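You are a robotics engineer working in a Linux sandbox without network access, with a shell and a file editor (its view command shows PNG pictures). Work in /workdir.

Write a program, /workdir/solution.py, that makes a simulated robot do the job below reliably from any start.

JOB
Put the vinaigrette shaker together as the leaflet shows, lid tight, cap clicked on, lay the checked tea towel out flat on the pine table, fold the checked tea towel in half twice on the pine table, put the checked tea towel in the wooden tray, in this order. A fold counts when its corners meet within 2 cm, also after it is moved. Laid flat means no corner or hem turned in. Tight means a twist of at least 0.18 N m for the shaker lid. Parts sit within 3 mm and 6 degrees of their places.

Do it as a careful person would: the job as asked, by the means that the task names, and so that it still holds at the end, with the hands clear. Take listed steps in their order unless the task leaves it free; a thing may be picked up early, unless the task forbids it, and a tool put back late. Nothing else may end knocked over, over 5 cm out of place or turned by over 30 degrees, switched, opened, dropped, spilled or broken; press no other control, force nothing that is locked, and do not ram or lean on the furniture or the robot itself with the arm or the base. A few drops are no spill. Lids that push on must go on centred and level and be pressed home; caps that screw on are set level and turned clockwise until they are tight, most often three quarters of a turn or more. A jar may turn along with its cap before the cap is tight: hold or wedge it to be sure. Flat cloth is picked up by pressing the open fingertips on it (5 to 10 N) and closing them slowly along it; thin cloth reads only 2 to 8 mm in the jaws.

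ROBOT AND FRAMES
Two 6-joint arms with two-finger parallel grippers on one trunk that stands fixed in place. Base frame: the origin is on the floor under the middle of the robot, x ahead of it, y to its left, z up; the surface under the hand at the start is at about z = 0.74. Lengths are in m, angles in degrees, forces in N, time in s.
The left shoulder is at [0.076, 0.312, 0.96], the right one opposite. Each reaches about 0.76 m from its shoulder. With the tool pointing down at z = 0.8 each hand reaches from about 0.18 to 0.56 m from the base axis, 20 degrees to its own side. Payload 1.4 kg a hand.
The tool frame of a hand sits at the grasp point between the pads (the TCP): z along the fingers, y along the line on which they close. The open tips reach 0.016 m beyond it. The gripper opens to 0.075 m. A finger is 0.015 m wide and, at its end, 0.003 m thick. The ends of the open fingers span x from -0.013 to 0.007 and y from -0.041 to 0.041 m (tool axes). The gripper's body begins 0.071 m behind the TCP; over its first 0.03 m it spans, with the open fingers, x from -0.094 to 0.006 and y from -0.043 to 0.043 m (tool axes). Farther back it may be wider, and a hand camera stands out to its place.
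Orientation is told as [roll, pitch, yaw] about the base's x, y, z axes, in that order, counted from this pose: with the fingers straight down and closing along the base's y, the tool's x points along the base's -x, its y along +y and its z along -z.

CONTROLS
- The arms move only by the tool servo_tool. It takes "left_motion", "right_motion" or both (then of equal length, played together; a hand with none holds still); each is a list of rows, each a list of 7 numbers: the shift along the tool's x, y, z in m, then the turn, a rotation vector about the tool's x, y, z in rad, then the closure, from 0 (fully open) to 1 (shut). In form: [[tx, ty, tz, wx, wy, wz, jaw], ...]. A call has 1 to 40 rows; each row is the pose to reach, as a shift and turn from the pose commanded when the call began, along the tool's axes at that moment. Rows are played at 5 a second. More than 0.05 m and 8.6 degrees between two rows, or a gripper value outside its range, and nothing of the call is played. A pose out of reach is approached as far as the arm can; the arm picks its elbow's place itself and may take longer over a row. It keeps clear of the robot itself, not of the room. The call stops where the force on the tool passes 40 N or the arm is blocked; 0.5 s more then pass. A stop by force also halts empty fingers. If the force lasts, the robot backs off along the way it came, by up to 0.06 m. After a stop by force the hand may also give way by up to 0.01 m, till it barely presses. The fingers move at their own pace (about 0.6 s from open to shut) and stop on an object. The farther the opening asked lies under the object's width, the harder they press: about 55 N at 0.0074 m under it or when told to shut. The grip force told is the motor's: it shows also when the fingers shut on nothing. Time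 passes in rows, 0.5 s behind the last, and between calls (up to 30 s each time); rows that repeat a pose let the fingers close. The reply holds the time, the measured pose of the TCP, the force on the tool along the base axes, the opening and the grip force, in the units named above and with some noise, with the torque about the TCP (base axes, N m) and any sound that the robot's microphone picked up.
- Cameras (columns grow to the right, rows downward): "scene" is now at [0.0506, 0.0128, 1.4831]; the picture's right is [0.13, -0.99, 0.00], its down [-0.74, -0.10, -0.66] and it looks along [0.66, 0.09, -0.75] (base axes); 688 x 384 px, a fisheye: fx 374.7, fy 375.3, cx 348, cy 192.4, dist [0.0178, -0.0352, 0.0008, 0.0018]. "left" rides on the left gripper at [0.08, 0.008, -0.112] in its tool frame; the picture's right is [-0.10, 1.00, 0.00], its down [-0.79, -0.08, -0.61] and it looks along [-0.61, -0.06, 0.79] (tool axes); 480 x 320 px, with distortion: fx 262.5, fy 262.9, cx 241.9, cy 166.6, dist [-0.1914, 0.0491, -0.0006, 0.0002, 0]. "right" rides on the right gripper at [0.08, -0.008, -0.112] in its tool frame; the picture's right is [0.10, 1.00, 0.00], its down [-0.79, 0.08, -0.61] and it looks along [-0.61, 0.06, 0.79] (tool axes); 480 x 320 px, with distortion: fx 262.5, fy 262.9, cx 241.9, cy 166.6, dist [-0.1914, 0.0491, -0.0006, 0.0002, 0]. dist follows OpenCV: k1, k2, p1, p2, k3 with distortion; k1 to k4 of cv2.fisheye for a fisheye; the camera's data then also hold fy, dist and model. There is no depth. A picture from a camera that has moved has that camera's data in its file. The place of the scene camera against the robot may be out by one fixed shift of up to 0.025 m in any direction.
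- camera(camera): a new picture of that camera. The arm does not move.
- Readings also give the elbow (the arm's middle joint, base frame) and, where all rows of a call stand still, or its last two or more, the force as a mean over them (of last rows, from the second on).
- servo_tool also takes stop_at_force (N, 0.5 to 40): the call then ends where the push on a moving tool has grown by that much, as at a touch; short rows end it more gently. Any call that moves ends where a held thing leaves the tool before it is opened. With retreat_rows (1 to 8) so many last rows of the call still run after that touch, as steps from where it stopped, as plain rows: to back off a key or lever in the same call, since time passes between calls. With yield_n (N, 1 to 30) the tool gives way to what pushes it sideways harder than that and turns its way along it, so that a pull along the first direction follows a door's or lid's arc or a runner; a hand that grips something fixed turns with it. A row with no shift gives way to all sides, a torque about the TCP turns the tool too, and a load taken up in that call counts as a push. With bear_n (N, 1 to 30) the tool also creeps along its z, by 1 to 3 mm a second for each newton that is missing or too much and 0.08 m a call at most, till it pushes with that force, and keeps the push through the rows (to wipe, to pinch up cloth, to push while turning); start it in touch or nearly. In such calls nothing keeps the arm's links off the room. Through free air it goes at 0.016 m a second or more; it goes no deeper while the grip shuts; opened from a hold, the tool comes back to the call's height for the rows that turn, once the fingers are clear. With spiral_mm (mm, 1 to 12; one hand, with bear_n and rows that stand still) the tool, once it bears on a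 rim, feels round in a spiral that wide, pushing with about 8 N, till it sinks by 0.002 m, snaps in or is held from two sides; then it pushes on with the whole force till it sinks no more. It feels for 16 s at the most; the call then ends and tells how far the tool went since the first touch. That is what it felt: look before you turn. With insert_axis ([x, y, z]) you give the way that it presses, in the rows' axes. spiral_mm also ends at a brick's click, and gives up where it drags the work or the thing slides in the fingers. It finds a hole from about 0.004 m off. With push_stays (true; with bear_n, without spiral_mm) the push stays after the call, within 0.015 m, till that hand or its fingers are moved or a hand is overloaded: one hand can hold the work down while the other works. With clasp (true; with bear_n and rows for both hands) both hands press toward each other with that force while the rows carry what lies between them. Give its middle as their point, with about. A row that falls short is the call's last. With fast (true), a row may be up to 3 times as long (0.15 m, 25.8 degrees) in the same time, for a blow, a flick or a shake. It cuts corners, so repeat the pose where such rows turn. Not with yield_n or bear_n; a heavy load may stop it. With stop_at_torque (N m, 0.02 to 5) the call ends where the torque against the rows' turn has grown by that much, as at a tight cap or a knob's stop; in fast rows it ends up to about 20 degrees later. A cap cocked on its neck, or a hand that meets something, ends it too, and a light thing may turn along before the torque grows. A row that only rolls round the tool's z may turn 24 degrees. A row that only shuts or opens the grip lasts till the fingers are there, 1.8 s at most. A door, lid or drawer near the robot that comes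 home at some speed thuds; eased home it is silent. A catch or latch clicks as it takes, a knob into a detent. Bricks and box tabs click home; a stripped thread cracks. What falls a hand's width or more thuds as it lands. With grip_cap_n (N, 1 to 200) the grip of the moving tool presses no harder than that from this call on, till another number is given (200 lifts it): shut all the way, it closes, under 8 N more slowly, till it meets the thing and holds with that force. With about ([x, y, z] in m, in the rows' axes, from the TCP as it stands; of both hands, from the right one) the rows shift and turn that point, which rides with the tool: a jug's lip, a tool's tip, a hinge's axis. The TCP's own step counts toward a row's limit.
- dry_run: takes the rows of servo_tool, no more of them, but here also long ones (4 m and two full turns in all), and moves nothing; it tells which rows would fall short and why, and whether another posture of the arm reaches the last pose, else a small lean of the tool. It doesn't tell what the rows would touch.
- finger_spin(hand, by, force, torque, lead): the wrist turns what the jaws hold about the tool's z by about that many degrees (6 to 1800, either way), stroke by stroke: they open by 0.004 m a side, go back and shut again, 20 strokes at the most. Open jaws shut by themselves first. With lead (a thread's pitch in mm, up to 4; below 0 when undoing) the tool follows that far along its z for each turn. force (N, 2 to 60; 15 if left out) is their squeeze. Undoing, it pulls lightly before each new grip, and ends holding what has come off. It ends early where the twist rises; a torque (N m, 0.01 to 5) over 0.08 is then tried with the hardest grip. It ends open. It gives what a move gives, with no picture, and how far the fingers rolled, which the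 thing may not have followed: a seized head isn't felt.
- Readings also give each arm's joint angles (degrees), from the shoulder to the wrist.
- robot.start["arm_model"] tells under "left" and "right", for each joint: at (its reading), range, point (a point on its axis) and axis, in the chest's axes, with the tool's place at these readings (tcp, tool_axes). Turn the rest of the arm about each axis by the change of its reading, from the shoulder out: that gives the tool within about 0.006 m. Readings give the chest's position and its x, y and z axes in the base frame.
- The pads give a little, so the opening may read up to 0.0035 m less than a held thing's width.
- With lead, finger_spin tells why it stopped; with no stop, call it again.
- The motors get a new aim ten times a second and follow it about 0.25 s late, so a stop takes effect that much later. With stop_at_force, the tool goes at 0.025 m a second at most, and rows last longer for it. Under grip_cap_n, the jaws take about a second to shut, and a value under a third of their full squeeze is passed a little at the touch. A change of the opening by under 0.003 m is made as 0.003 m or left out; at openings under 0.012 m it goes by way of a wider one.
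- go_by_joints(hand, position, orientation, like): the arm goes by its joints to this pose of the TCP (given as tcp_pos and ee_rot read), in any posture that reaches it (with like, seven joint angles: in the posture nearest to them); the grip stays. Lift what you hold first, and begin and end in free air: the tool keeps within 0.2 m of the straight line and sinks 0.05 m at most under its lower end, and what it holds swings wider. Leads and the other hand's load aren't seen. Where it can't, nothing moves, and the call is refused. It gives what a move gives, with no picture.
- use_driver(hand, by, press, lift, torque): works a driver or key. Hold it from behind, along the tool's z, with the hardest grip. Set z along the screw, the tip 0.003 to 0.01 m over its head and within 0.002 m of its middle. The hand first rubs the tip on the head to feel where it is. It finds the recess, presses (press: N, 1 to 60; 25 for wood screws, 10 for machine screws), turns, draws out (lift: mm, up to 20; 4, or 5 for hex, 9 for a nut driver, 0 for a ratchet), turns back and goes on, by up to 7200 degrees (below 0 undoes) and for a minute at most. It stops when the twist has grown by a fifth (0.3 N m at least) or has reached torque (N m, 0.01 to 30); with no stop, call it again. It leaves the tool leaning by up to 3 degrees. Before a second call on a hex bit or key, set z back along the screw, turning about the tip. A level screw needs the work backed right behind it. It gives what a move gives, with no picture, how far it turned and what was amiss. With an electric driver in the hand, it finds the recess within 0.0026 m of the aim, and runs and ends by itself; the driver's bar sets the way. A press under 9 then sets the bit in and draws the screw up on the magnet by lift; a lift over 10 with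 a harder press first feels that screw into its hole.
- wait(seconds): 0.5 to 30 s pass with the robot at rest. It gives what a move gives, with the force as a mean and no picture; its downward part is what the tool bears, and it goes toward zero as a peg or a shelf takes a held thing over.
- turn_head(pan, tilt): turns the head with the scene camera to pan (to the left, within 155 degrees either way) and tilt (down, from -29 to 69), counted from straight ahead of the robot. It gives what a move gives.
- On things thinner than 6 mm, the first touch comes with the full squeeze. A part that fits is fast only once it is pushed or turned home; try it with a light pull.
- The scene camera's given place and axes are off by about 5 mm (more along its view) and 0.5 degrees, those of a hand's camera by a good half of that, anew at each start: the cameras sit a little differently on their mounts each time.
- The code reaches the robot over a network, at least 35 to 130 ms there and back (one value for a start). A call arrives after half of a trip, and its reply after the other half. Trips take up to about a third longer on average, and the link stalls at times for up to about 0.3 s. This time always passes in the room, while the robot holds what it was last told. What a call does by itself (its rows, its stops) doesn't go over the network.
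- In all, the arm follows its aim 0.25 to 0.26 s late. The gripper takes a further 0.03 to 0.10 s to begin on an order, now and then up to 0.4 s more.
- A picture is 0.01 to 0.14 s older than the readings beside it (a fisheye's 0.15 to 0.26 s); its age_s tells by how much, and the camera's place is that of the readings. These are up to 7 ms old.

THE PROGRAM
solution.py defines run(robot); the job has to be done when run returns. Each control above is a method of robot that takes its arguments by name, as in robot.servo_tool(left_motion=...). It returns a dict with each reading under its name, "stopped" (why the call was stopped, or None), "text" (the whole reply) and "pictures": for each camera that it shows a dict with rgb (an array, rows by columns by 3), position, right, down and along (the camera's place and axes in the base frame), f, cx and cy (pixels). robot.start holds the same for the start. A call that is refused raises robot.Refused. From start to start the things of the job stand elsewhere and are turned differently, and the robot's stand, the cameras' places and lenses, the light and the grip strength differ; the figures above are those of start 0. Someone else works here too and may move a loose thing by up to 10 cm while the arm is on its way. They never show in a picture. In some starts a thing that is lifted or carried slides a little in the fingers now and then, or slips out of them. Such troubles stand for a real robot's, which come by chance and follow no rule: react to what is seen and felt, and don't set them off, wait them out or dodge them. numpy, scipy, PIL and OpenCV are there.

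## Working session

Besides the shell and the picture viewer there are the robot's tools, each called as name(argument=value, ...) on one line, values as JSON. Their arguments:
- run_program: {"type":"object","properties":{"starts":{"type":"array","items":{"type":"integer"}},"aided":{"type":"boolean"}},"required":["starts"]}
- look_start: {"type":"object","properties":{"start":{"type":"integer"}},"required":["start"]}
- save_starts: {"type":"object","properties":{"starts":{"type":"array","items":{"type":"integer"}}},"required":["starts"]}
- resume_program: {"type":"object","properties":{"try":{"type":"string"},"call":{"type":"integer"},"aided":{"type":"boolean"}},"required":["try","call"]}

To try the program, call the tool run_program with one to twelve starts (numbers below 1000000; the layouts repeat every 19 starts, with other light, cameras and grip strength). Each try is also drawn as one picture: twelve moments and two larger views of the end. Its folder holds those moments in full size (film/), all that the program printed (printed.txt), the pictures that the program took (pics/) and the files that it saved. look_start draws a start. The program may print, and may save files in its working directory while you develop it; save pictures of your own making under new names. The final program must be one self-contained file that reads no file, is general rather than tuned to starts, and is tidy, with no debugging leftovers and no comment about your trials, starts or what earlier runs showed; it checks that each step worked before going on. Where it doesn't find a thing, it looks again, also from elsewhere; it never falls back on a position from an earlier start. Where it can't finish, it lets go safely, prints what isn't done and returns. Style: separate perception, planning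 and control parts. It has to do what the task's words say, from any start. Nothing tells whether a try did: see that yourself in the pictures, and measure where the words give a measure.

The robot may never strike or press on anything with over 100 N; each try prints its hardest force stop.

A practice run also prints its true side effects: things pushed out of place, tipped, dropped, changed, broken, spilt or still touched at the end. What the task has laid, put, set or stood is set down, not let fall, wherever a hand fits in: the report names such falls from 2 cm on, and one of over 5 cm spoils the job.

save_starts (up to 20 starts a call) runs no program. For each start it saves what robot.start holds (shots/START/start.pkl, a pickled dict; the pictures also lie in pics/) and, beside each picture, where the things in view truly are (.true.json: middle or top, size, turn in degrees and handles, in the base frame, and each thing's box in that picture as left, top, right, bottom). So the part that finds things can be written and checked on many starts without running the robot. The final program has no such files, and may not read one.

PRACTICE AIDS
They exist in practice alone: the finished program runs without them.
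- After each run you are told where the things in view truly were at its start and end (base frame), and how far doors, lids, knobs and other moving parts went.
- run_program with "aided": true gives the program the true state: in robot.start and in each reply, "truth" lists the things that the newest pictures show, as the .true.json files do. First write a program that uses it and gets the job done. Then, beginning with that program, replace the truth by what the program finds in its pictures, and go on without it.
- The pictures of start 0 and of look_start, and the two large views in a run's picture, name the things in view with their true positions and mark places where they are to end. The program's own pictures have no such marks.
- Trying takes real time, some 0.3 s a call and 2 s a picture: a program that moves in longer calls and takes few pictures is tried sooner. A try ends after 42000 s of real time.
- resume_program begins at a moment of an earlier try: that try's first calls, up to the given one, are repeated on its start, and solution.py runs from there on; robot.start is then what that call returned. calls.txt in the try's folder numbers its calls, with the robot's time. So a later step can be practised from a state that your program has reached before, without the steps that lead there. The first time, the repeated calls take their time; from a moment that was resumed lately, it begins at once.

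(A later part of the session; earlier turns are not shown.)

```bash
cd /workdir/runs; grep -v "settle\|carry\|twist\|aim" 105_start118/trace.txt | awk '/located cap/{f=1} f' | cut -c1-130 | head -32; echo; grep -v "settle\|carry\|twist\|aim" 105_start114/trace.txt | awk '/located cap/{f=1} f' | cut -c1-130 | head -24
```

```text
[264] located cap 0.9544 [0.297 0.165 0.756] 3.835e-05 err [-0.9 -1.1  0.5] t0/0
[266] last look 0.9529 [-1.54   0.832 -0.104]
[276] gripped 0.0286 [-4.934  3.851 -1.055]
[280] held 0.644 [-6.64   0.105 12.321] 0.4051 err [-3.7  1.2 -1. ] t1/31
[280] target 0.8771 [-0.409  2.162  0.   ] err [-2.2  2.2  0.8] t0/0
[289] lowered [-3.017 -0.624 15.356] [1.28 0.23 6.49]
[296] lowered [-2.285 -0.196 15.29 ] [1.93 0.42 7.56]
[305] lowered [0.503 0.842 3.983] [ 1.8  -1.02  7.49]
[307] pushed [ 0.195  0.749 -0.865] [ 0.18 -1.58  9.36]
[309] pushed [-0.402  0.433 -2.213] [ 0.71 -1.21 17.03]
[311] pushed [-0.402  0.624 -3.186] [ 0.52 -0.87 22.39]
[313] pushed [-2.3    0.202 -6.51 ] [ 1.21 -0.73 27.76]
[321] inspected cap 0.7116 [4.731 2.009 4.438] 13.88 err [-1.   1.  -0.9] t14/32
[321] TROUBLE click the cap on the cap does not go home
[327] located shaker 0.6585 [0.371 0.449 0.811] 0.0001983 err [-2.2  0.9  0.5] t0/0
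[331] located cap 0.3059 [0.367 0.439 0.756] 131.6 err [ -10.5   -9.3 -128.4] t132/32
[341] find cap 0.5532 0.5442 [ 0.322 -0.114  0.756] 66.94
[341] find cap 0.3409 0.5092 [ 0.417 -0.22   0.748] 9.697e-06
[341] find cap 0.3111 0.5826 [ 0.487 -0.155  0.755] 108
[345] located cap 0.4824 [ 0.324 -0.119  0.756] 60.33 err [ -54.  -567.4 -128.1] t60/32
[356] find cap 0.5146 0.505 [ 0.325 -0.119  0.754] 91.28
[356] find cap 0.3837 0.5079 [ 0.467 -0.217  0.749] 2.662e-05
[356] find cap 0.3317 0.5621 [ 0.65  -0.281  0.748] 3.52e-06
[360] located cap 0.4266 [ 0.322 -0.117  0.755] 80.34 err [ -56.1 -565.3 -129.2] t80/32
[360] TROUBLE click the cap on the cap cannot be made out
[367] located shaker 0.6644 [0.371 0.449 0.811] 0.0001741 err [-2.1  0.6  0.5] t0/0
[377] find cap 0.5157 0.5619 [ 0.323 -0.114  0.756] 66.96
[377] find cap 0.3781 0.5106 [ 0.467 -0.223  0.749] 4.015e-05
[377] find cap 0.3663 0.4371 [ 0.374 -0.223  0.753] 95.08
[381] located cap 0.3759 [ 0.324 -0.119  0.755] 101 err [ -53.9 -567.1 -129.2] t101/32
[392] find cap 0.542 0.5134 [ 0.325 -0.119  0.754] 91.62
[392] find cap 0.4135 0.5242 [ 0.266 -0.136  0.756] 58.49

[328] located cap 0.4891 [0.291 0.152 0.753] 22.21 err [27.4 17.7  4.9] t22/180
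[339] find cap 0.6728 0.783 [0.262 0.134 0.749] 1.046e-05
[343] located cap 0.7885 [0.261 0.134 0.749] 9.156e-06 err [-2.7 -0.1  0.7] t0/180
[345] last look 0.8046 [-0.686  0.241  0.264]
[349] gripped 0.0257 [-1.986  0.214 -0.137]
[353] held 0.8679 [-1.146 -0.068 11.562] 0.5175 err [-3.2  2.  -2.6] t1/178
[353] target 0.8888 [-1.516 -0.395  0.   ] err [-4.4  2.6  0.1] t0/0
[359] lowered [-1.238 -0.569  9.216] [ 0.62 -0.04  6.65]
[368] lowered [-1.601 -0.337  9.199] [0.55 0.19 6.71]
[374] lowered [-0.799  0.19   9.4  ] [2.56 1.   8.84]
[381] lowered [-1.3   -0.341  9.02 ] [ 0.94 -0.23  7.16]
[391] lowered [-1.207  0.277  9.058] [1.34 0.93 8.46]
[391] TROUBLE click the cap on the cap catches on the rim
[395] held 0.8149 [ 0.695  0.043 22.156] 1.243 err [ -4.8   2.7 -12.3] t1/178
[406] lowered [ -1.01    0.315 -12.035] [ 0.28 -1.    6.56]
[416] located shaker 0.9292 [0.377 0.452 0.811] 0.0002577 err [-3.3  3.1  0.1] t0/0
[420] located cap 0.8226 [0.352 0.119 0.749] 1.98e-05 err [-1.7  2.1 -0.3] t0/179
[422] last look 0.896 [-2.207 -1.563  0.316]
[428] gripped 0.0251 [-0.068  1.879 -0.052]
[432] held 0.8875 [-1.117 -0.257 13.454] 0.5093 err [-3.5  2.2 -2.3] t1/179
[432] target 0.8923 [-1.019 -0.395  0.   ] err [-4.3  2.7  0.1] t0/0
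[439] lowered [ 0.292 -0.138  8.298] [ 0.87 -0.22  6.23]
[445] lowered [-0.455 -0.028  8.475] [1.09 0.   6.1 ]
[450] lowered [0.804 0.882 8.576] [1.39 0.27 5.8 ]
```

```bash
cd /workdir/dev; cat > /tmp/e.py <<'E'
from ed import *
P,T,F,S='32_cloth_planning.py','60_towel.py','62_folds.py','64_stow.py'
sub(P,'''    back = at_height(pose.R[:, 0], 0) * 0.11 * max(-pose.R[2, 0], 0)
    return overhead(arm, pose.shifted(back), pose.p[2] + 0.065)''','''    swung = pose.turned(rotation(pose.R[:, 1] * 28 * max(-pose.R[2, 0], 0)), pose.to_base(Chain.WRIST))
    return overhead(arm, swung, pose.p[2] + 0.065)''')
sub(S,'(wall + self.ROOM - 0.005, 0.02), (wall + 0.07, 0.04)','(wall + self.ROOM - 0.01, 0.028), (wall + 0.07, self.LIFT)')
E
python3 - <<'E'
import sys; sys.path.insert(0,'/workdir/dev'); exec(open('/tmp/e.py').read())
E
python3 dry.py y0.py FirstFold 'S=job.measure(0); P=tips_at(vec(0.58,0,0.74),tool_axes(0,30)); H=hovering(R,P); print(H.p,lean_of(H)); job.take_middle(S)' 109_start154:aflat 2>&1 | tail -4;  python3 dry.py y0.py Stower 'job.take_crease(job.measure(-90)); job.draw_in()' 134_start159:turned 2>&1 | tail -3
cd ../runs; for f in 09*/trace.txt 10[0-7]*/trace.txt; do awk '/located/{k=$3} /gripped/{if(k=="cap"){o=$3;g=1}} /\] held/{if(g){print o":"$NF; g=0}}' $f; done | sort | tr '\n' ' '
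cat > /tmp/r.py <<'E'
from fake import *
import re
for r in sorted(glob.glob('/workdir/runs/10[0-5]*')):
    n=r.split('/')[-1]
    try: lines=open(r+'/trace.txt').read().split('\n')
    except Exception: continue
    calls=[int(l[1:l.index(']')]) for l in lines if 'located cap' in l]
    if not calls: continue
    l=load_log(n); lay=unplain(pickle.loads(next(iter(l['states'].values()))[1]))[2][0]; out=[]
    for c in calls[:4]:
        vs=[v for v in l['views'] if v.call<=c][-2:]; t=vs[-1].truth.get('spout cap'); m=vec(t['centre'])
        if m[2]>0.8 or norm((vs[-1].hand.p-m)[:2])>0.03 or 20<t['tilt']<160: continue
        shots=[Cues(v,lay) for v in vs]
        s=[fit_resting(part_at(CAP,m+vec(0.002,0.002,0),rotation(vec(a,0,0))@UP),shots,lay.board) for a in (0,179)]
        def ring(p,r,h): return np.mean([np.log(sample(sh.images['light'],sh.view.project(p.pose.to_base(ring_points([(r,h)]))))) for sh in shots],axis=1)
        p=s[0][0]; out.append((round(t['tilt']),round(s[0][1],2),round(s[1][1],2),round(s[1][0].tilt),(ring(p,0.012,0.017)-ring(p,0.007,0.017)).round(2).tolist()))
    if out: print(n[9:],terse(out).replace('np.float64','').replace('(','').replace(')',''))
E
cd ../dev; timeout 550 python3 - <<'E'
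import sys; sys.path.insert(0,'/workdir/dev'); exec(open('/tmp/r.py').read())
E
```

```text
[0.53  0.    0.822] [21.065  3.132  0.   ]
  guard 0.017 25 27 0.046 [array([0.513, 0.002, 0.821])]
  guard 0.025 0 5 0.173 [array([ 0.552, -0.003,  0.777])]
rows 123
  close right [ 0.385 -0.184  0.771] 0.004
[0] shut 0.004 [[-2 5] [7 2] [-9 13]] z [1 1 1 7] max 20
rows 96
0.0251:t1/179 0.0256:t1/2 0.0257:t1/0 0.0257:t1/0 0.0257:t1/178 0.0257:t1/2 0.0257:t2/1 0.0257:t2/180 0.0258:t1/0 0.0258:t1/0 0.0258:t1/1 0.0258:t1/2 0.0258:t2/2 0.0258:t89/88 0.0259:t0/1 0.0259:t1/0 0.0259:t1/0 0.0259:t1/0 0.0259:t1/0 0.0259:t1/0 0.0259:t1/1 0.0259:t1/1 0.0259:t1/2 0.0259:t88/91 0.0261:t0/0 0.0261:t0/1 0.0261:t2/3 0.0263:t2/1 0.026:t1/0 0.026:t1/1 0.026:t8/9 0.0286:t1/31 0.0304:t91/91 Traceback (most recent call last):
  File "<stdin>", line 1, in <module>
  File "<string>", line 9, in <module>
  File "/tmp/sol_dev.py", line 3579, in load_log
    log = unplain(pickle.load(open(f'/workdir/runs/{name}/log.pkl', 'rb')))
                              ~~~~^^^^^^^^^^^^^^^^^^^^^^^^^^^^^^^^^^^^^^^
FileNotFoundError: [Errno 2] No such file or directory: '/workdir/runs/103_start76/log.pkl'
```

```bash
cd /workdir/dev; for s in 166 159 158 153 167; do echo $s; python3 dry.py y0.py FirstFold 'S=job.measure(0); print(S.at(0,0),round(S.yaw)); job.take_middle(S)' 109_start$s:aflat 2>&1 | tail -4 | grep -v rows; done; sed -i "s/if not calls: continue/if not calls or not glob.glob(r+'\/log.pkl') or not glob.glob(r+'\/views*'): continue/" /tmp/r.py;  timeout 500 python3 - <<'E'
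import sys; sys.path.insert(0,'/workdir/dev'); exec(open('/tmp/r.py').read())
E
df -h /workdir | tail -1
```

```text
166
[ 0.391 -0.108  0.74 ] 4
159
[ 0.422 -0.025  0.74 ] -5
  guard 0.02 24 26 0.053 [array([ 0.534, -0.04 ,  0.823])]
158
[ 0.418 -0.091  0.74 ] -4
153
[ 0.406 -0.038  0.74 ] -5
  guard 0.026 23 25 0.05 [array([ 0.532, -0.055,  0.82 ])]
167
[ 0.397 -0.061  0.74 ] 5
  guard 0.023 23 25 0.055 [array([ 0.521, -0.057,  0.818])]
/dev/vda        252G  6.6G   75G   9% /
```

```bash
cd /workdir/dev; python3 - <<'E'
from ed import *
sub('32_cloth_planning.py','''    swung = pose.turned(rotation(pose.R[:, 1] * 28 * max(-pose.R[2, 0], 0)), pose.to_base(Chain.WRIST))
''','''    averted = max(-pose.R[2, 0], 0)
    swung = pose.turned(rotation(pose.R[:, 1] * 24 * averted), pose.to_base(Chain.WRIST)).shifted(vec(0, 0.04 * averted * arm.side, 0))
''')
E
for s in 154 159 167; do python3 dry.py y0.py FirstFold 'S=job.measure(0); job.take_middle(S)' 109_start$s:aflat 2>&1 | tail -4 | grep -v rows; done; ls ../runs/105_start114 ../runs/105_start117 | tr '\n' ' '; ls ../runs/105_start114/pics | wc -l;  ls ../runs/105_start114/pics | sed -n 100,103p; ls -d ../runs/*/views000.pkl | cut -d/ -f3 | cut -c1-3 | uniq | tr '\n' ' '
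```

```text
  guard 0.017 25 27 0.046 [array([ 0.518, -0.017,  0.821])]
  guard 0.024 0 5 0.173 [array([ 0.552, -0.003,  0.777])]
  guard 0.02 24 26 0.053 [array([ 0.54 , -0.061,  0.823])]
  guard 0.028 0 6 0.175 [array([ 0.578, -0.043,  0.778])]
  guard 0.025 24 25 0.055 [array([ 0.525, -0.073,  0.818])]
../runs/105_start114: calls.txt film.png printed.txt solution.py trace.txt  ../runs/105_start117: calls.txt film.png log.pkl printed.txt solution.py trace.txt 0
108 109 110 111 112 113 114 115 116 117 118 119 120 121 122 123 124 125 126 127 128 129 130 131 132 133 134 ls: cannot access '../runs/105_start114/pics': No such file or directory
ls: cannot access '../runs/105_start114/pics': No such file or directory
```

```bash
cd /workdir/runs; for s in 115 116 120 121 132; do echo == $s; grep -v "settle\|carry\|twist\|aim\|lowered\|pushed\|find " 105_start$s/trace.txt | grep -B6 -A2 -m1 TROUBLE | cut -c1-105 | sed 's/  */ /g'; done; grep -h -B3 -m1 "out of the right" 10*_start147/trace.txt | cut -c1-150
```

```text
== 115
[108] held 0.6075 [-1.701 -0.697 41.936] 0.8094 err [-0.5 -0.1 0.4] t1/0
[121] located bottle 0.7287 [0.354 0.121 0.8 ] 0.0006447 err [-0. -1. 0.3] t0/0
[135] located strainer 0.893 [0.332 0.39 0.748] 178 err [-1.1 -2.2 1. ] t178/180
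[137] last look 0.7446 [ 0.409 -0.767 0.921]
[143] gripped 0.0474 [-0.604 0.684 -0.556]
[147] held 0.6647 [-0.605 -0.064 16.654] 13.81 err [-1.5 -2.9 -4.2] t104/91
[147] TROUBLE put the strainer in there is no way to set the strainer down
[167] located bottle 0.7437 [0.355 0.121 0.8 ] 0.0002478 err [ 0.5 -0.5 0.2] t0/0
[171] located strainer 0.8959 [0.334 0.391 0.748] 177.5 err [-1.1 -1.1 1.2] t178/180
== 116
[114] last look 0.3259 [-0.655 -1.241 -4.219]
[118] gripped 0.0542 [-2.591 -4.425 -2.702]
[122] held 0.4534 [ 9.209 -0.648 3.141] 7.244 err [-6.3 -1.7 -2.7] t7/179
[139] located bottle 0.353 [0.383 0.154 0.8 ] 0.0002054 err [-1.7 -1.7 0.1] t0/180
[153] located strainer 0.7744 [0.291 0.073 0.749] 175.5 err [-4.4 0.4 2. ] t175/180
[155] last look 0.3897 [ 4.477 -3.175 0.609]
[155] TROUBLE put the strainer in the strainer is no longer where it was
[162] located bottle 0.3476 [0.384 0.154 0.8 ] 7.936e-05 err [-1.2 -1.9 0.2] t0/180
[166] located strainer 0.8766 [0.296 0.073 0.749] 176.7 err [ 1.2 -0. 1.6] t177/180
== 120
[137] located bottle 0.4736 [0.399 0.294 0.773] 91.13 err [-1. -1. -1.7] t91/90
[139] last look 0.5104 [ 0.291 2.474 -2.297]
[145] gripped 0.0544 [ 1.401 -1.745 -0.437]
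[149] held 0.4171 [ 7.21 -0.128 4.197] 0.7861 err [-3.1 -0.9 1.2] t1/4
[164] located bottle 0.6981 [0.377 0.134 0.8 ] 0.0006011 err [-0.4 -0.1 -0. ] t0/0
[178] located strainer 0.8317 [0.229 0.062 0.749] 176.1 err [-0.5 -3.4 1.9] t176/180
[178] TROUBLE put the strainer in there is no way to take the strainer
[185] located bottle 0.6956 [0.377 0.133 0.8 ] 0.0006394 err [ 0.4 -0.8 -0.1] t0/0
[189] located strainer 0.8177 [0.23 0.062 0.749] 176.3 err [-0.2 -3.3 1.7] t176/180
== 121
[107] last look 0.5984 [-1.307 -2.091 0.304]
[113] gripped 0.0552 [-2.093 3.694 -0.932]
[117] held 0.7223 [-3.63 -0.317 43.958] 0.4808 err [-3. -0.9 1.1] t1/1
[135] located bottle 0.726 [0.435 0.137 0.8 ] 0.0005316 err [-0.6 -1.1 0.2] t0/0
[139] located strainer 0.06731 [0.315 0.067 0.747] 173.9 err [-27.2 32.2 0.2] t174/180
[154] located strainer 0.8831 [0.339 0.034 0.749] 175.7 err [-3. -0.8 2.1] t176/180
[154] TROUBLE put the strainer in there is no way to take the strainer
[161] located bottle 0.73 [0.435 0.138 0.8 ] 0.0003866 err [-0.6 -0.3 0. ] t0/0
[165] located strainer 0.8764 [0.339 0.034 0.749] 175.5 err [-2.8 -0.9 2.1] t175/180
== 132
[513] last look 0.7065 [-2.047 0.105 -0.592]
[519] gripped 0.0258 [2.873 1.714 1.801]
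[523] held 0.4723 [-3.991 -0.142 10.124] 0.12 err [-0.4 4.1 -1.4] t89/88
[539] located cap 0.5843 [0.367 0.121 0.762] 106.3 err [-1.5 3.5 2.2] t106/87
[554] located cap 0.4622 [ 0.337 -0.118 0.755] 99.27 err [ -31.9 -236.1 -5.4] t99/87
[569] located cap 0.2132 [ 0.289 -0.197 0.755] 102.7 err [ -80.2 -315.1 -4.9] t103/87
[569] TROUBLE click the cap on the cap cannot be made out
[576] located shaker 0.9279 [0.399 0.348 0.811] 0.0001107 err [-0.2 1.9 0.2] t0/0
[590] located cap 0.2515 [ 0.296 -0.203 0.756] 116.7 err [ -73.5 -320.6 -4.1] t117/87
[178] laid 2 open 0.62 top 0.769 [ 0.33  -0.389  0.741] [0.538 0.045 0.745] [0.244 0.206 0.755] [ 0.358 -0.234  0.745]
[178] checkpoint alaid2
[181] corner right 84 True (84, [0, -1, 0], {1: [1, 1, 5]})
[181] TROUBLE a pose is out of the right arm's reach
```

```bash
cd /workdir/dev; python3 - <<'E'
old=set(open('/workdir/runs/105_start116/solution.py').read().split('\n'))
for f in ('24_parts','30_planning','52_shaker'):
    for l in open(f'src_bak_134/{f}.py').read().split('\n'):
        if l not in old: print(f[:2],l.strip()[:130])
E
grep -v "settle\|carry\|twist\|aim\|lowered\|pushed" ../runs/105_start116/trace.txt | grep bottle | head -5 | cut -c1-120; cd ../runs; grep -h "located bottle" 0[6-9]*/trace.txt 10*/trace.txt | awk '{split($NF,a,"/"); if(a[2]>45) printf "%.2f:%s ", $4,$NF; else u=u" "sprintf("%.2f",$4)} END{print "\nupright:"; n=split(u,b," "); for(i=1;i<=n;i++) if(b[i]<0.5) printf "%s ",b[i]; print "of",n}'
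```

```text
30 SNUG_BOXES = [((-0.095, 0.008), (-0.045, 0.045), (-0.16, -0.07)), ((-0.08, -0.008), (-0.08, 0.08), (-0.14, -0.09)), BODY_BOXES[1]]
30 SNUG_POINTS = np.vstack([box_points(*box) for box in SNUG_BOXES])[::3]
30 BODY_CORNERS = np.array([corner for box in SNUG_BOXES for corner in itertools.product(*box)])
30 points = that.to_local(this.to_base(SNUG_POINTS))
30 beyond = [abs(points - np.mean(box, 1)) - np.ptp(box, axis=1) / 2 for box in SNUG_BOXES]
30 bodies = [(norm(np.maximum(each, 0)) + np.minimum(each.max(1), 0)).min() for each in beyond]
30 def awkwardness(arm, pose, room, gap, rise=0.04, sink=0.0):
30 """The cost of a pose that is come at from above, and aimed under by `sink` to press; infinite where it can't be used."""
30 spare = body_gaps(arm.chain.balls(q) - UP * sink).min()
30 return 3 * max(1 - margin / 15, 0) + 4 * max(1 - clearance / 0.02, 0) + 6 * max(1 - spare / (0.03 - 0.7 * sink), 0) + abs(q[5]) / 
[33] find bottle 0.6837 0.6719 [0.561 0.233 0.768] 90.67
[33] find bottle 0.6157 0.6706 [0.561 0.233 0.768] 90.67
[33] find bottle 0.6066 0.6648 [0.561 0.233 0.768] 90.59
[85] located bottle 0.6874 [0.562 0.234 0.767] 89.19 err [ 0.2 -3.1 -0.8] t89/90
[112] located bottle 0.4046 [0.408 0.312 0.775] 90.38 err [-1.3  0.1 -0.1] t90/90
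0.70:t90/90 0.62:t89/90 0.64:t90/90 0.64:t88/90 0.66:t90/90 0.58:t90/90 0.53:t88/90 0.52:t88/90 0.63:t89/90 0.60:t89/90 0.62:t92/90 0.48:t91/90 0.64:t89/90 0.61:t90/90 0.66:t90/90 0.50:t89/90 0.52:t89/90 0.53:t88/90 0.62:t90/90 0.00:t0/180 0.17:t0/90 0.56:t89/90 0.51:t88/90 0.52:t88/90 0.69:t89/90 0.40:t90/90 0.35:t0/180 0.35:t0/180 0.36:t0/180 0.34:t0/180 0.63:t90/90 0.62:t89/90 0.48:t90/90 0.47:t91/90 0.60:t88/90 0.64:t89/90 0.09:t0/90 0.61:t89/90 0.40:t91/90 0.69:t91/90 0.53:t90/90 0.68:t92/90 0.65:t89/90 0.54:t88/90 0.61:t89/90 0.53:t89/90 0.14:t93/90 0.55:t89/90 0.47:t88/90 0.57:t88/90 0.69:t91/90 0.57:t90/90 0.65:t91/90 0.56:t88/90 0.54:t89/90 0.54:t89/90 0.52:t90/90 
upright:
0.44 0.00 0.00 0.00 0.00 0.00 0.00 0.00 0.00 0.00 0.00 0.00 0.00 0.00 0.00 0.32 0.30 0.31 0.00 0.00 0.00 0.00 0.00 0.49 0.00 0.00 0.00 0.00 0.00 0.47 0.00 0.00 0.48 0.00 0.00 0.00 0.00 0.00 0.00 0.00 0.00 0.00 0.08 0.00 0.45 0.46 of 137
```

```bash
cd /workdir/dev; cat > /tmp/e.py <<'E'
from ed import *
K,PL,PA,C='52_shaker.py','30_planning.py','24_parts.py','40_control.py'
sub(C,'''            joints = [arm.joints_for(pose) for pose in poses]
            if min(arm.chain.margin(q) for q in joints) < 0:
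                raise Trouble(f"a pose is out of the {arm.name} arm's reach")
            knots[arm] = np.array([arm.goal] + joints)
''','''            joints = np.array([arm.goal] + [arm.joints_for(pose) for pose in poses])
            usable = [k for k, q in enumerate(joints) if k == 0 or arm.chain.margin(q) >= 0]
            if usable[-1] < len(poses):
                raise Trouble(f"a pose is out of the {arm.name} arm's reach")
            knots[arm] = np.array([np.interp(range(len(joints)), usable, column) for column in joints[usable].T]).T
''')
sub(K,'''    return 1.6 * kind.radius - 0.003 < arm.opening < 2 * kind.radius + 0.004
''','''    """Whether the opening is that of fingers which have a proper hold of this kind of part."""
    least, most = (0.023, 0.0276) if kind is CAP else (1.6 * kind.radius - 0.003, 2 * kind.radius + 0.004)
    return least < arm.opening < most
''')
cut(K,'    def search(','    def grasp(','''    def search(self, kind):
        """Yields where a part may be: where it was, then what views from near the board suggest, then views from all over."""
        if kind in self.parts:
            yield self.parts.pop(kind)
        views, known = [], [part for part in self.parts.values() if part.pose.p[2] < TABLE + 0.05]
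        for wide in (False, True):
            for pose in search_viewpoints(self.arm, self.layout.board, wide):
                self.rig.travel(self.arm, pose, hold=3)
                views.append(self.rig.look(self.arm))
            park(self.rig, self.arm)
            views.append(self.rig.look())
            for _ in range(4 if wide else 1):
                if part := find_parts([kind], views, self.layout, known).get(kind):
                    known.append(part)
                    yield part

    def locate(self, kind):
        """Measures a loose part from close by, and searches for it if it is not where it was."""
        fits = []
        for guess in self.search(kind):
            part, support = fit_any_way(guess, self.shots_of(guess), self.layout.board)
            trace("located", kind.name, support, part.middle, part.tilt, verdict(part))  #DBG
            fits.append((-support if support > 0.8 * kind.doubt else math.inf, part))
            if support > kind.doubt:
                break
        if (part := best(fits)) is None:
            raise Trouble(f"the {kind.name} is not to be found")
        self.parts[kind] = part
        return part

''')
sub(K,'''        if support < 0.7 * kind.doubt or norm(shift) > 0.01:
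            raise Trouble(f"the {kind.name} is no longer where it was")
        pose =''','''        if support < (0.55 if part.tilt > 10 else 0.7) * kind.doubt or norm(shift) > 0.01:
            raise Trouble(f"the {kind.name} is no longer where it was")
        pose =''')
sub(K,'''        for rise in (0.06 if target else 0.03, None):
            pose = plan_placing(self.arm, self.held.pose, goal, room, roll)
''','''        pose = None
        for rise in (0.06 if target else 0.03, None):
            pose = plan_placing(self.arm, self.held.pose, goal, room, roll) or (None if target else pose)
''')
cut(K,'''        self.run_down()
        lid, _, above''','    def take_by_lid','''        for _ in range(3):
            self.run_down()
            lid, _, above = self.inspect(seat)
            if above < 0.003 and lid.tilt < 6:
                return self.join(bottle, lid, SHAKER)
            self.grasp(LID, screwing_grasp(self.arm, seat.at(GRASPS[LID].height), -1))
            self.stroke(-2 * STROKE)
        raise Trouble("the lid sits cocked")

''')
cut(K,'    def run_down(','    def start_lid','''    def stroke(self, angle):
        """Turns the held lid clockwise, pressed so that the bottle does not turn along."""
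        rig, arm = self.rig, self.arm
        self.push(18)
        z0 = arm.pose.p[2]  #DBG
        rig.follow({arm: screwing(arm, self.in_hand(arm.target).middle, angle) or [arm.target]}, push={arm: -UP * 18})
        trace("stroke", (arm.pose.p[2] - z0) * 1000, arm.q[5], arm.force, arm.torque)  #DBG

    def run_down(self):
        self.stroke(2 * STROKE)
        self.let_go(self.held.kind)

''')
sub(PL,'''def screwing_grasp(arm, point):
    """The pose at a point from which the wrist has its whole stroke to turn clockwise."""
    return reaching(arm, point, arm.outward(point) + STROKE)''','''def screwing_grasp(arm, point, way=1):
    """The pose at a point from which the wrist has its whole stroke to turn clockwise, or back if `way` is -1."""
    return reaching(arm, point, arm.outward(point) + way * STROKE)''')
sub(K,'''        if aside > 0.004 or above > 0.003 and not self.clicked():
            raise Trouble("the cap does not go home")
''','''        if aside > 0.006 or max(aside, above) > 0.003 and not self.clicked():
            self.take_off(cap)
''')
sub(K,'''            if force is None or aside > 0.01:
                raise Trouble(f"the {seat.kind.name} does not go home")
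''','''            if force is None or aside > 0.01:
                self.take_off(part)
''')
sub(K,'    def press_home(','''    def take_off(self, part):
        """Lifts off a part that sits askew, so that the step can be begun again."""
        self.pick(part.kind, plan_grasp(self.arm, part, self.room(part.kind, BOTTLE, SHAKER)))
        raise Trouble(f"the {part.kind.name} does not go home")

    def press_home(''')
sub(PA,'''        return fit[1] + 0.1 * any(shows_hollow(shot, fit[0]) for shot in shots)
''','''        return fit[1] + 0.1 * any(shows_hollow(shot, fit[0]) for shot in shots) + 0.03 * (fit is first and kind.tall)
''')
sub(PA,'''(kind.tall and part.fallen)
    if kind is STRAINER or part.fallen or first[1] < 0.75:''','''(kind.tall and part.fallen or kind is BOTTLE and first[1] < 0.42)
    if kind is STRAINER or part.fallen or first[1] < (0.9 if kind is CAP else 0.75):''')
sub(PA,'''def shaker_scores(shots):
    yield teal_disc(shots, TABLE + LID_SEAT + 0.02), TABLE + 0.003 + SHAKER.height / 2, UP
''','''def tinted(shots, level):
    return agreed(shots, "glass", level, lambda shot, z: shot.level(np.clip(shot.images["glass"], 0, 1), z))


def shaker_scores(shots):
    """Its lid shows aloft if it stands, and beside its glass if it lies."""
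    yield teal_disc(shots, TABLE + LID_SEAT + 0.02), TABLE + 0.003 + SHAKER.height / 2, UP
    lids, bodies = around(teal_disc(shots, TABLE + 0.03), 24), around(blurred(tinted(shots, TABLE + 0.03), 10), -18)
    for angle, lid, body in zip(range(0, 360, 30), lids, bodies):
        yield lid * (0.6 + 0.6 * body), TABLE + 0.029, heading(-90 - angle)
''')
sub(PA,'''    def glass(shot, z):
        return shot.level(np.clip(shot.images["glass"], 0, 1), z)

    low, middle, high = (agreed(shots, "glass", TABLE + height, glass) for''','''    low, middle, high = (tinted(shots, TABLE + height) for''')
cut(PL,'def plan_raising(','STROKE, THREAD','''def plan_raising(arm, part, room):
    """The next Move toward standing a fallen part up, or None."""
    for site in sites(arm, room, part):
        options = list(raisings(arm, part, site, room))
        if not any(cost < (5 if part.kind.tall else 16 if part.tilt < 170 else math.inf) for cost, _ in options):
            options += [(cost + 1, move) for cost, move in itertools.islice(relayings(arm, part, site, room), 8 if part.kind.tall else 2)]
        if options:
            return best(options)
    return None


''')
cut(PL,'def plan_site(','def plan_stand(','''def sites(arm, room, part):
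    """A few places, the best first, on which to stand a part for the work: on the pine by choice, where it shows best."""
    points, costs = free_places(arm, room, BOTTLE.radius, 0.11)
    left_of_board = points[:, 1] > room.layout.board.centre[1]
    costs = costs + (0.7 if part.kind.tall else 2) * (points[:, 2] > TABLE) + 0.7 * left_of_board + 2 * norm((points - part.middle)[:, :2])
    for _ in range(3):
        yield (site := points[np.argmin(costs)])
        costs = costs + 10 * (norm(points - site) < 0.08)


''')
sub(K,'plan_site(self.arm, room, self.in_hand())','next(sites(self.arm, room, self.in_hand()))')
sub(K,'plan_site(self.arm, self.room(kind), base)','next(sites(self.arm, self.room(kind), base))')
E
python3 - <<'E'
import sys; sys.path.insert(0,'/workdir/dev'); exec(open('/tmp/e.py').read())
E
sed -i 's/plan_site(arm,room,part)/next(sites(arm,room,part))/' y1.py; sed -n 75,97p src/20_view.py | grep -A3 "def place\|def cells"
cat > mc.py <<'E'
"""mc.py : planning dead ends for dropped parts"""
from fake import *
import collections
rng=np.random.default_rng(int(sys.argv[1])); cnt=collections.Counter(); worst=0
for r in sorted(glob.glob('/workdir/runs/105*/log.pkl')):
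    l=load_log(r.split('/')[-2],False)
    if 'cal' not in l['states']: continue
    arms,_,(lay,parts)=unplain(pickle.loads(l['states']['cal'][1])); arm=arms[0]
    for kind,tilt in ((STRAINER,0),(STRAINER,179),(CAP,90),(CAP,179),(LID,150),(SHAKER,90)):
        P={k:p for k,p in parts.items() if k in {STRAINER:(LID,CAP),LID:(CAP,),SHAKER:(CAP,),CAP:()}[kind]}
        room=Room(lay,[p for k,p in parts.items() if k is not BOTTLE]); site=next(sites(arm,room,parts[BOTTLE])) if kind is not CAP else plan_stand(arm,Room(lay,[parts[CAP]]))
        if kind is not SHAKER: P[BOTTLE]=standing(SHAKER,site)
        room=Room(lay,P.values()); src=parts.get(kind,parts[BOTTLE]).middle
        while True:
            p=site+(src-site)*rng.uniform()+vec(rng.normal(0,0.06,2),0); g=part_at(kind,p,rotation(heading(rng.uniform(0,360))*tilt)@UP); g=resting(g,at_height(p,support_under(g,lay.board)))
            if room.distance(g.surface())>0.005: break
        t=time.time(); log=[]; p0=g
        for k in range(5):
            if not g.fallen: log.append('ok' if plan_grasp(arm,g,room) else 'NOGRASP'); break
            m=plan_raising(arm,g,room)
            if m is None: log.append('DEAD'); break
            g=m.goal; log.append(round(g.tilt))
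            if kind is STRAINER and g.tilt<100 or g.tilt<45: g=standing(kind,at_height(g.middle,g.surface()[:,2].min()))
            elif g.tilt<120: g=resting(part_at(kind,g.middle,unit(at_height(g.axis,0))),at_height(g.middle,g.surface()[:,2].min()))
        cnt[kind.name,tilt,log[-1]]+=1; worst=max(worst,time.time()-t)
        if log[-1]!='ok': print(r[23:26],kind.name,tilt,mm(p0.middle),mm(room.distance(p0.surface())),log,round(time.time()-t))
print(dict(cnt),round(worst))
E
timeout 570 python3 mc.py 1
```

```text
    def place(self, cells):
        return np.asarray(cells) * self.cell + (self.x[0], self.y[0])

    def cells(self, places):
        return (np.asarray(places)[..., :2] - (self.x[0], self.y[0])) / self.cell


{} 0
```

```bash
cd /workdir/dev; python3 - <<'E'
from fake import *
for r in sorted(glob.glob('/workdir/runs/*/log.pkl')):
    if r[14:17]>'107': break
    try: l=pickle.load(open(r,'rb')); k=list(l['states'])
    except Exception: continue
    if any('cal' in x for x in k): print(r[14:-8],k[:2],end='; ')
E
```

```text
014_start19 ['cal']; 014_start20 ['cal']; 014_start21 ['cal']; 014_start22 ['cal']; 014_start23 ['cal']; 014_start24 ['cal']; 014_start25 ['cal']; 014_start26 ['cal']; 014_start27 ['cal']; 014_start28 ['cal']; 020_start29 ['cal']; 020_start30 ['cal']; 020_start31 ['cal']; 020_start32 ['cal']; 020_start33 ['cal']; 020_start34 ['cal']; 020_start35 ['cal']; 020_start36 ['cal']; 020_start37 ['cal']; 022_start38 ['cal', 'stood']; 022_start40 ['cal']; 022_start44 ['cal']; 022_start48 ['cal', 'stood']; 024_start38 ['cal', 'stood']; 024_start40 ['cal', 'stood']; 024_start48 ['cal', 'stood']; 027_start40 ['cal', 's0']; 027_start43 ['cal', 's0']; 027_start45 ['cal', 's0']; 027_start48 ['cal', 's0']; 027_start54 ['cal', 's0']; 028_start19 ['cal',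 'tip']; 028_start21 ['cal', 'tip']; 028_start23 ['cal', 'tip']; 028_start26 ['cal', 'tip']; 029_start19 ['cal', 'tip']; 029_start21 ['cal', 'tip']; 029_start22 ['cal', 'tip']; 029_start23 ['cal', 'tip']; 029_start24 ['cal', 'tip']; 029_start26 ['cal', 'tip']; 030_start58 ['cal', 'done']; 030_start59 ['cal']; 030_start66 ['cal', 'done']; 030_start67 ['cal', 'done']; 103_start79 ['cal', 'done']; 104_start100 ['cal', 'done']; 104_start104 ['cal', 'done']; 104_start105 ['cal', 'done']; 104_start108 ['cal', 'done']; 104_start110 ['cal', 'done']; 104_start112 ['cal', 'done']; 104_start113 ['cal', 'done']; 104_start95 ['cal', 'done']; 104_start96 ['cal', 'done']; 104_start98 ['cal', 'done']; 
```

```bash
cd /workdir/dev; sed -i "s/runs\/105\*/runs\/104*/" mc.py; timeout 570 python3 mc.py 1
```

```text
105 cap 90 [386, 388, 753] 21 ['DEAD'] 0
95/ cap 90 [318, 380, 753] 30 ['DEAD'] 0
95/ lid 150 [325, 145, 761] 7 ['DEAD'] 0
98/ cap 90 [419, 413, 753] 19 ['DEAD'] 0
{('strainer', 0, 'ok'): 10, ('strainer', 179, 'ok'): 10, ('cap', 90, 'ok'): 7, ('cap', 179, 'ok'): 10, ('lid', 150, 'ok'): 9, ('shaker', 90, 'ok'): 10, ('cap', 90, 'DEAD'): 3, ('lid', 150, 'DEAD'): 1} 3
```

```bash
cd /workdir/dev; cat > /tmp/e.py <<'E'
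from ed import *
K='52_shaker.py'
cut(K,'    def base(','    def join(','''    def base(self, kind, leeway=math.inf):
        """The bottle with what is on it so far, standing level and freshly measured.

        It is moved to a good site if that is more than `leeway` off, or if it stands in the way to a fallen part.
        """
        for _ in range(3):
            base, room = self.upright(kind), self.room(kind)
            site = plan_stand(self.arm, room) if kind is SHAKER else next(sites(self.arm, room, base))
            if leeway < math.inf and any(part.fallen and norm((part.middle - base.middle)[:2]) < 0.1 for part in self.parts.values()):
                leeway = 0.02
            if base.tilt < 5 and norm(base.pose.p - site) < leeway:
                return base
            self.pick(kind, plan_grasp(self.arm, base, room))
            self.put(standing(kind, site))
            leeway = math.inf
        raise Trouble(f"the {kind.name} does not stand")

''')
sub(K,'self.base(OPEN_SHAKER)','self.base(OPEN_SHAKER, 0.5)')
sub(K,'shaker = self.base(SHAKER)','shaker = self.base(SHAKER, 0.15)')
E
python3 - <<'E'
import sys; sys.path.insert(0,'/workdir/dev'); exec(open('/tmp/e.py').read())
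E
cat > lint.py <<'E'
import ast,builtins,re,collections,build
s=build.source(False); t=ast.parse(s); names=set(dir(builtins))
for n in ast.walk(t):
    if isinstance(n,(ast.Import,ast.ImportFrom)): names|={a.asname or a.name for a in n.names}
for n in t.body:
    if isinstance(n,(ast.FunctionDef,ast.ClassDef)): names.add(n.name)
    elif isinstance(n,ast.Assign): names|={x.id for x in ast.walk(n) if isinstance(x,ast.Name) and isinstance(x.ctx,ast.Store)}
tops=[f for n in t.body for f in ([n] if isinstance(n,ast.FunctionDef) else n.body if isinstance(n,ast.ClassDef) else []) if isinstance(f,ast.FunctionDef)]
for f in tops:
    st={x.id for x in ast.walk(f) if isinstance(x,ast.Name) and not isinstance(x.ctx,ast.Load)}|{a.arg for a in ast.walk(f) if isinstance(a,ast.arg)}|{x.name for x in ast.walk(f) if isinstance(x,(ast.FunctionDef,ast.ExceptHandler)) and x is not f}
    ld={x.id for x in ast.walk(f) if isinstance(x,ast.Name) and isinstance(x.ctx,ast.Load)}
    if ld-st-names: print('undefined',f.name,ld-st-names)
    if st-ld-{'_','self',None}: print('unused',f.name,st-ld-{'_','self',None})
w=collections.Counter(re.findall(r'\w+',s))
print('once',[n for n in {f.name for f in tops}|names-set(dir(builtins))|set(re.findall(r'\b[A-Z_]{4,}\b',s)) if w[n]==1])
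print('self once',[a for a in set(re.findall(r'(?:self|rig|layout)\.(\w+)',s)) if w[a]==1])
print(len(s.split('\n')),'lines; long',sum(len(l)>140 for l in s.split('\n')))
E
python3 lint.py
python3 dry.py y0.py SecondFold 'S=job.measure(0)
job.flap=lambda y,f=job.flap: f(y)*0+(0.02,0)
job.glance=lambda a,p: job.survey()
def llh(f=job.lay_lower_half):
    with contextlib.suppress(Untidy): f()
    return S.corner(-1,-1).tip+vec(0.03,0,0),0
job.lay_lower_half=llh
def luh(c,y,f=job.lay_upper_half):
    with contextlib.suppress(Untidy): f(c,y)
job.lay_upper_half=luh
try: job.persist(job.fold,S,HALVED)
except Untidy as u: print("untidy",u)
job.holds_both=lambda y: False
try: job.take_corners(S)
except Untidy as u: print("untidy",u)' 109_start159:afold1 2>&1 | tail -22 | cut -c1-150
```

```text
unused play {'pose'}
once ['TRAY_FLOOR', 'INTER_LINEAR', 'BORDER_CONSTANT', 'CHAIN_APPROX_NONE', 'MORPH_ELLIPSE', 'RETR_EXTERNAL', 'MORPH_TOPHAT']
self once ['area']
3482 lines; long 11
[0] both? 0 0.004 [1, 1, 2, 5]
[0] checked 0 [364 249] [355 237] 7 0 [[356 8] [349 4] [-7 1]] z [1 1 2 5] max 363
Setback: the corners of the second fold do not meet.
[0] TROUBLE 0 the corners of the second fold do not meet ['checked']
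untidy the corners of the second fold do not meet
[0] TROUBLE not both 0.004
  close right [ 0.29  -0.171  0.773] 0.004
  close right [ 0.29  -0.171  0.773] 0.004
[0] checked 0 [364 249] [355 237] 7 0 near [-7 1] far [-7 -4] z [1 5 1 2]
[0] TROUBLE not both 0.004
  close right [ 0.29  -0.171  0.773] 0.004
  close right [ 0.29  -0.171  0.773] 0.004
[0] checked 0 [364 249] [355 237] 7 0 near [-7 1] far [-7 -4] z [1 5 1 2]
[0] TROUBLE not both 0.004
  close right [ 0.29  -0.171  0.773] 0.004
  close right [ 0.29  -0.171  0.773] 0.004
[0] checked 0 [364 249] [355 237] 7 0 near [-7 1] far [-7 -4] z [1 5 1 2]
untidy the towel's corners are not to be taken together
rows 1197
```

```bash
cd /workdir/dev; cat > /tmp/e.py <<'E'
from ed import *
sub('62_folds.py','* 0.04 + UP * 0.005)','* 0.04 + UP * 0.009)')
sub('20_view.py','TRAY_SIZE, TRAY_HEIGHT, TRAY_FLOOR = (0.305, 0.235), 0.03, 0.005','TRAY_SIZE, TRAY_HEIGHT = (0.305, 0.235), 0.03')
sub('26_cloth.py','        self.area = self.mask.sum() * grid.cell ** 2\n','')
R='70_run.py'
cut(R,'def repeated(','def stages(','''def repeated(rig, step, recover, tries):
    """Does a step, and after a setback recovers and begins it again."""
    while tries and rig.has_time(-700):
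        try:
            return step()
        except SETBACKS as trouble:
            report(trouble)
            recover()
            tries -= 1
    raise GaveUp("a step keeps failing")


''')
sub(R,'repeated(lambda','repeated(rig, lambda'); sub(R,'repeated(step, shaker','repeated(rig, step, shaker'); sub(R,'repeated(stower','repeated(rig, stower')
E
python3 - <<'E'
import sys; sys.path.insert(0,'/workdir/dev'); exec(open('/tmp/e.py').read())
E
grep -n -A6 "def play" src/10_geometry.py
cat > z1.py <<'E'
real_run=run; _repeated=repeated; _print=print; FAILED=[]
def print(s,*a):
    if str(s)[0] in '[r' or str(s).startswith(('Stopped','It may')): _print(s,*a)
def repeated(rig,step,recover,tries):
    if tries<6: return _repeated(rig,step,recover,tries)
    try:
        if not FAILED: _repeated(rig,step,recover,4)
    except Exception: FAILED.append(1); trace('SHAKER FAILED',traceback.format_exc()[-250:],level=0); withdraw(rig)
def body(robot):
    global RNG
    RNG=np.random.default_rng(int(robot.start['pictures']['scene']['rgb'].sum())); real_run(robot)
E
python3 lint.py; python3 build.py z1.py; cp -r src src_bak_135
```

```text
219:    def play(self, q):
220-        """How far each joint trails its aim by friction. The shoulder's grows with its load."""
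221-        pose, points, axes = self.frames(q)
222-        lever = np.cross(points[[2, 3, 5]] - points[1], -UP) @ axes[1]
223-        load = abs(lever @ (10.8, 7.1, 13.0))
224-        return vec(0.42, 0.33 + 0.11 * load, 0.88, 0.85, 0.7, 0.8)
unused play {'pose'}
once ['MORPH_ELLIPSE', 'INTER_LINEAR', 'CHAIN_APPROX_NONE', 'BORDER_CONSTANT', 'MORPH_TOPHAT', 'RETR_EXTERNAL']
self once []
3482 lines; long 11
```

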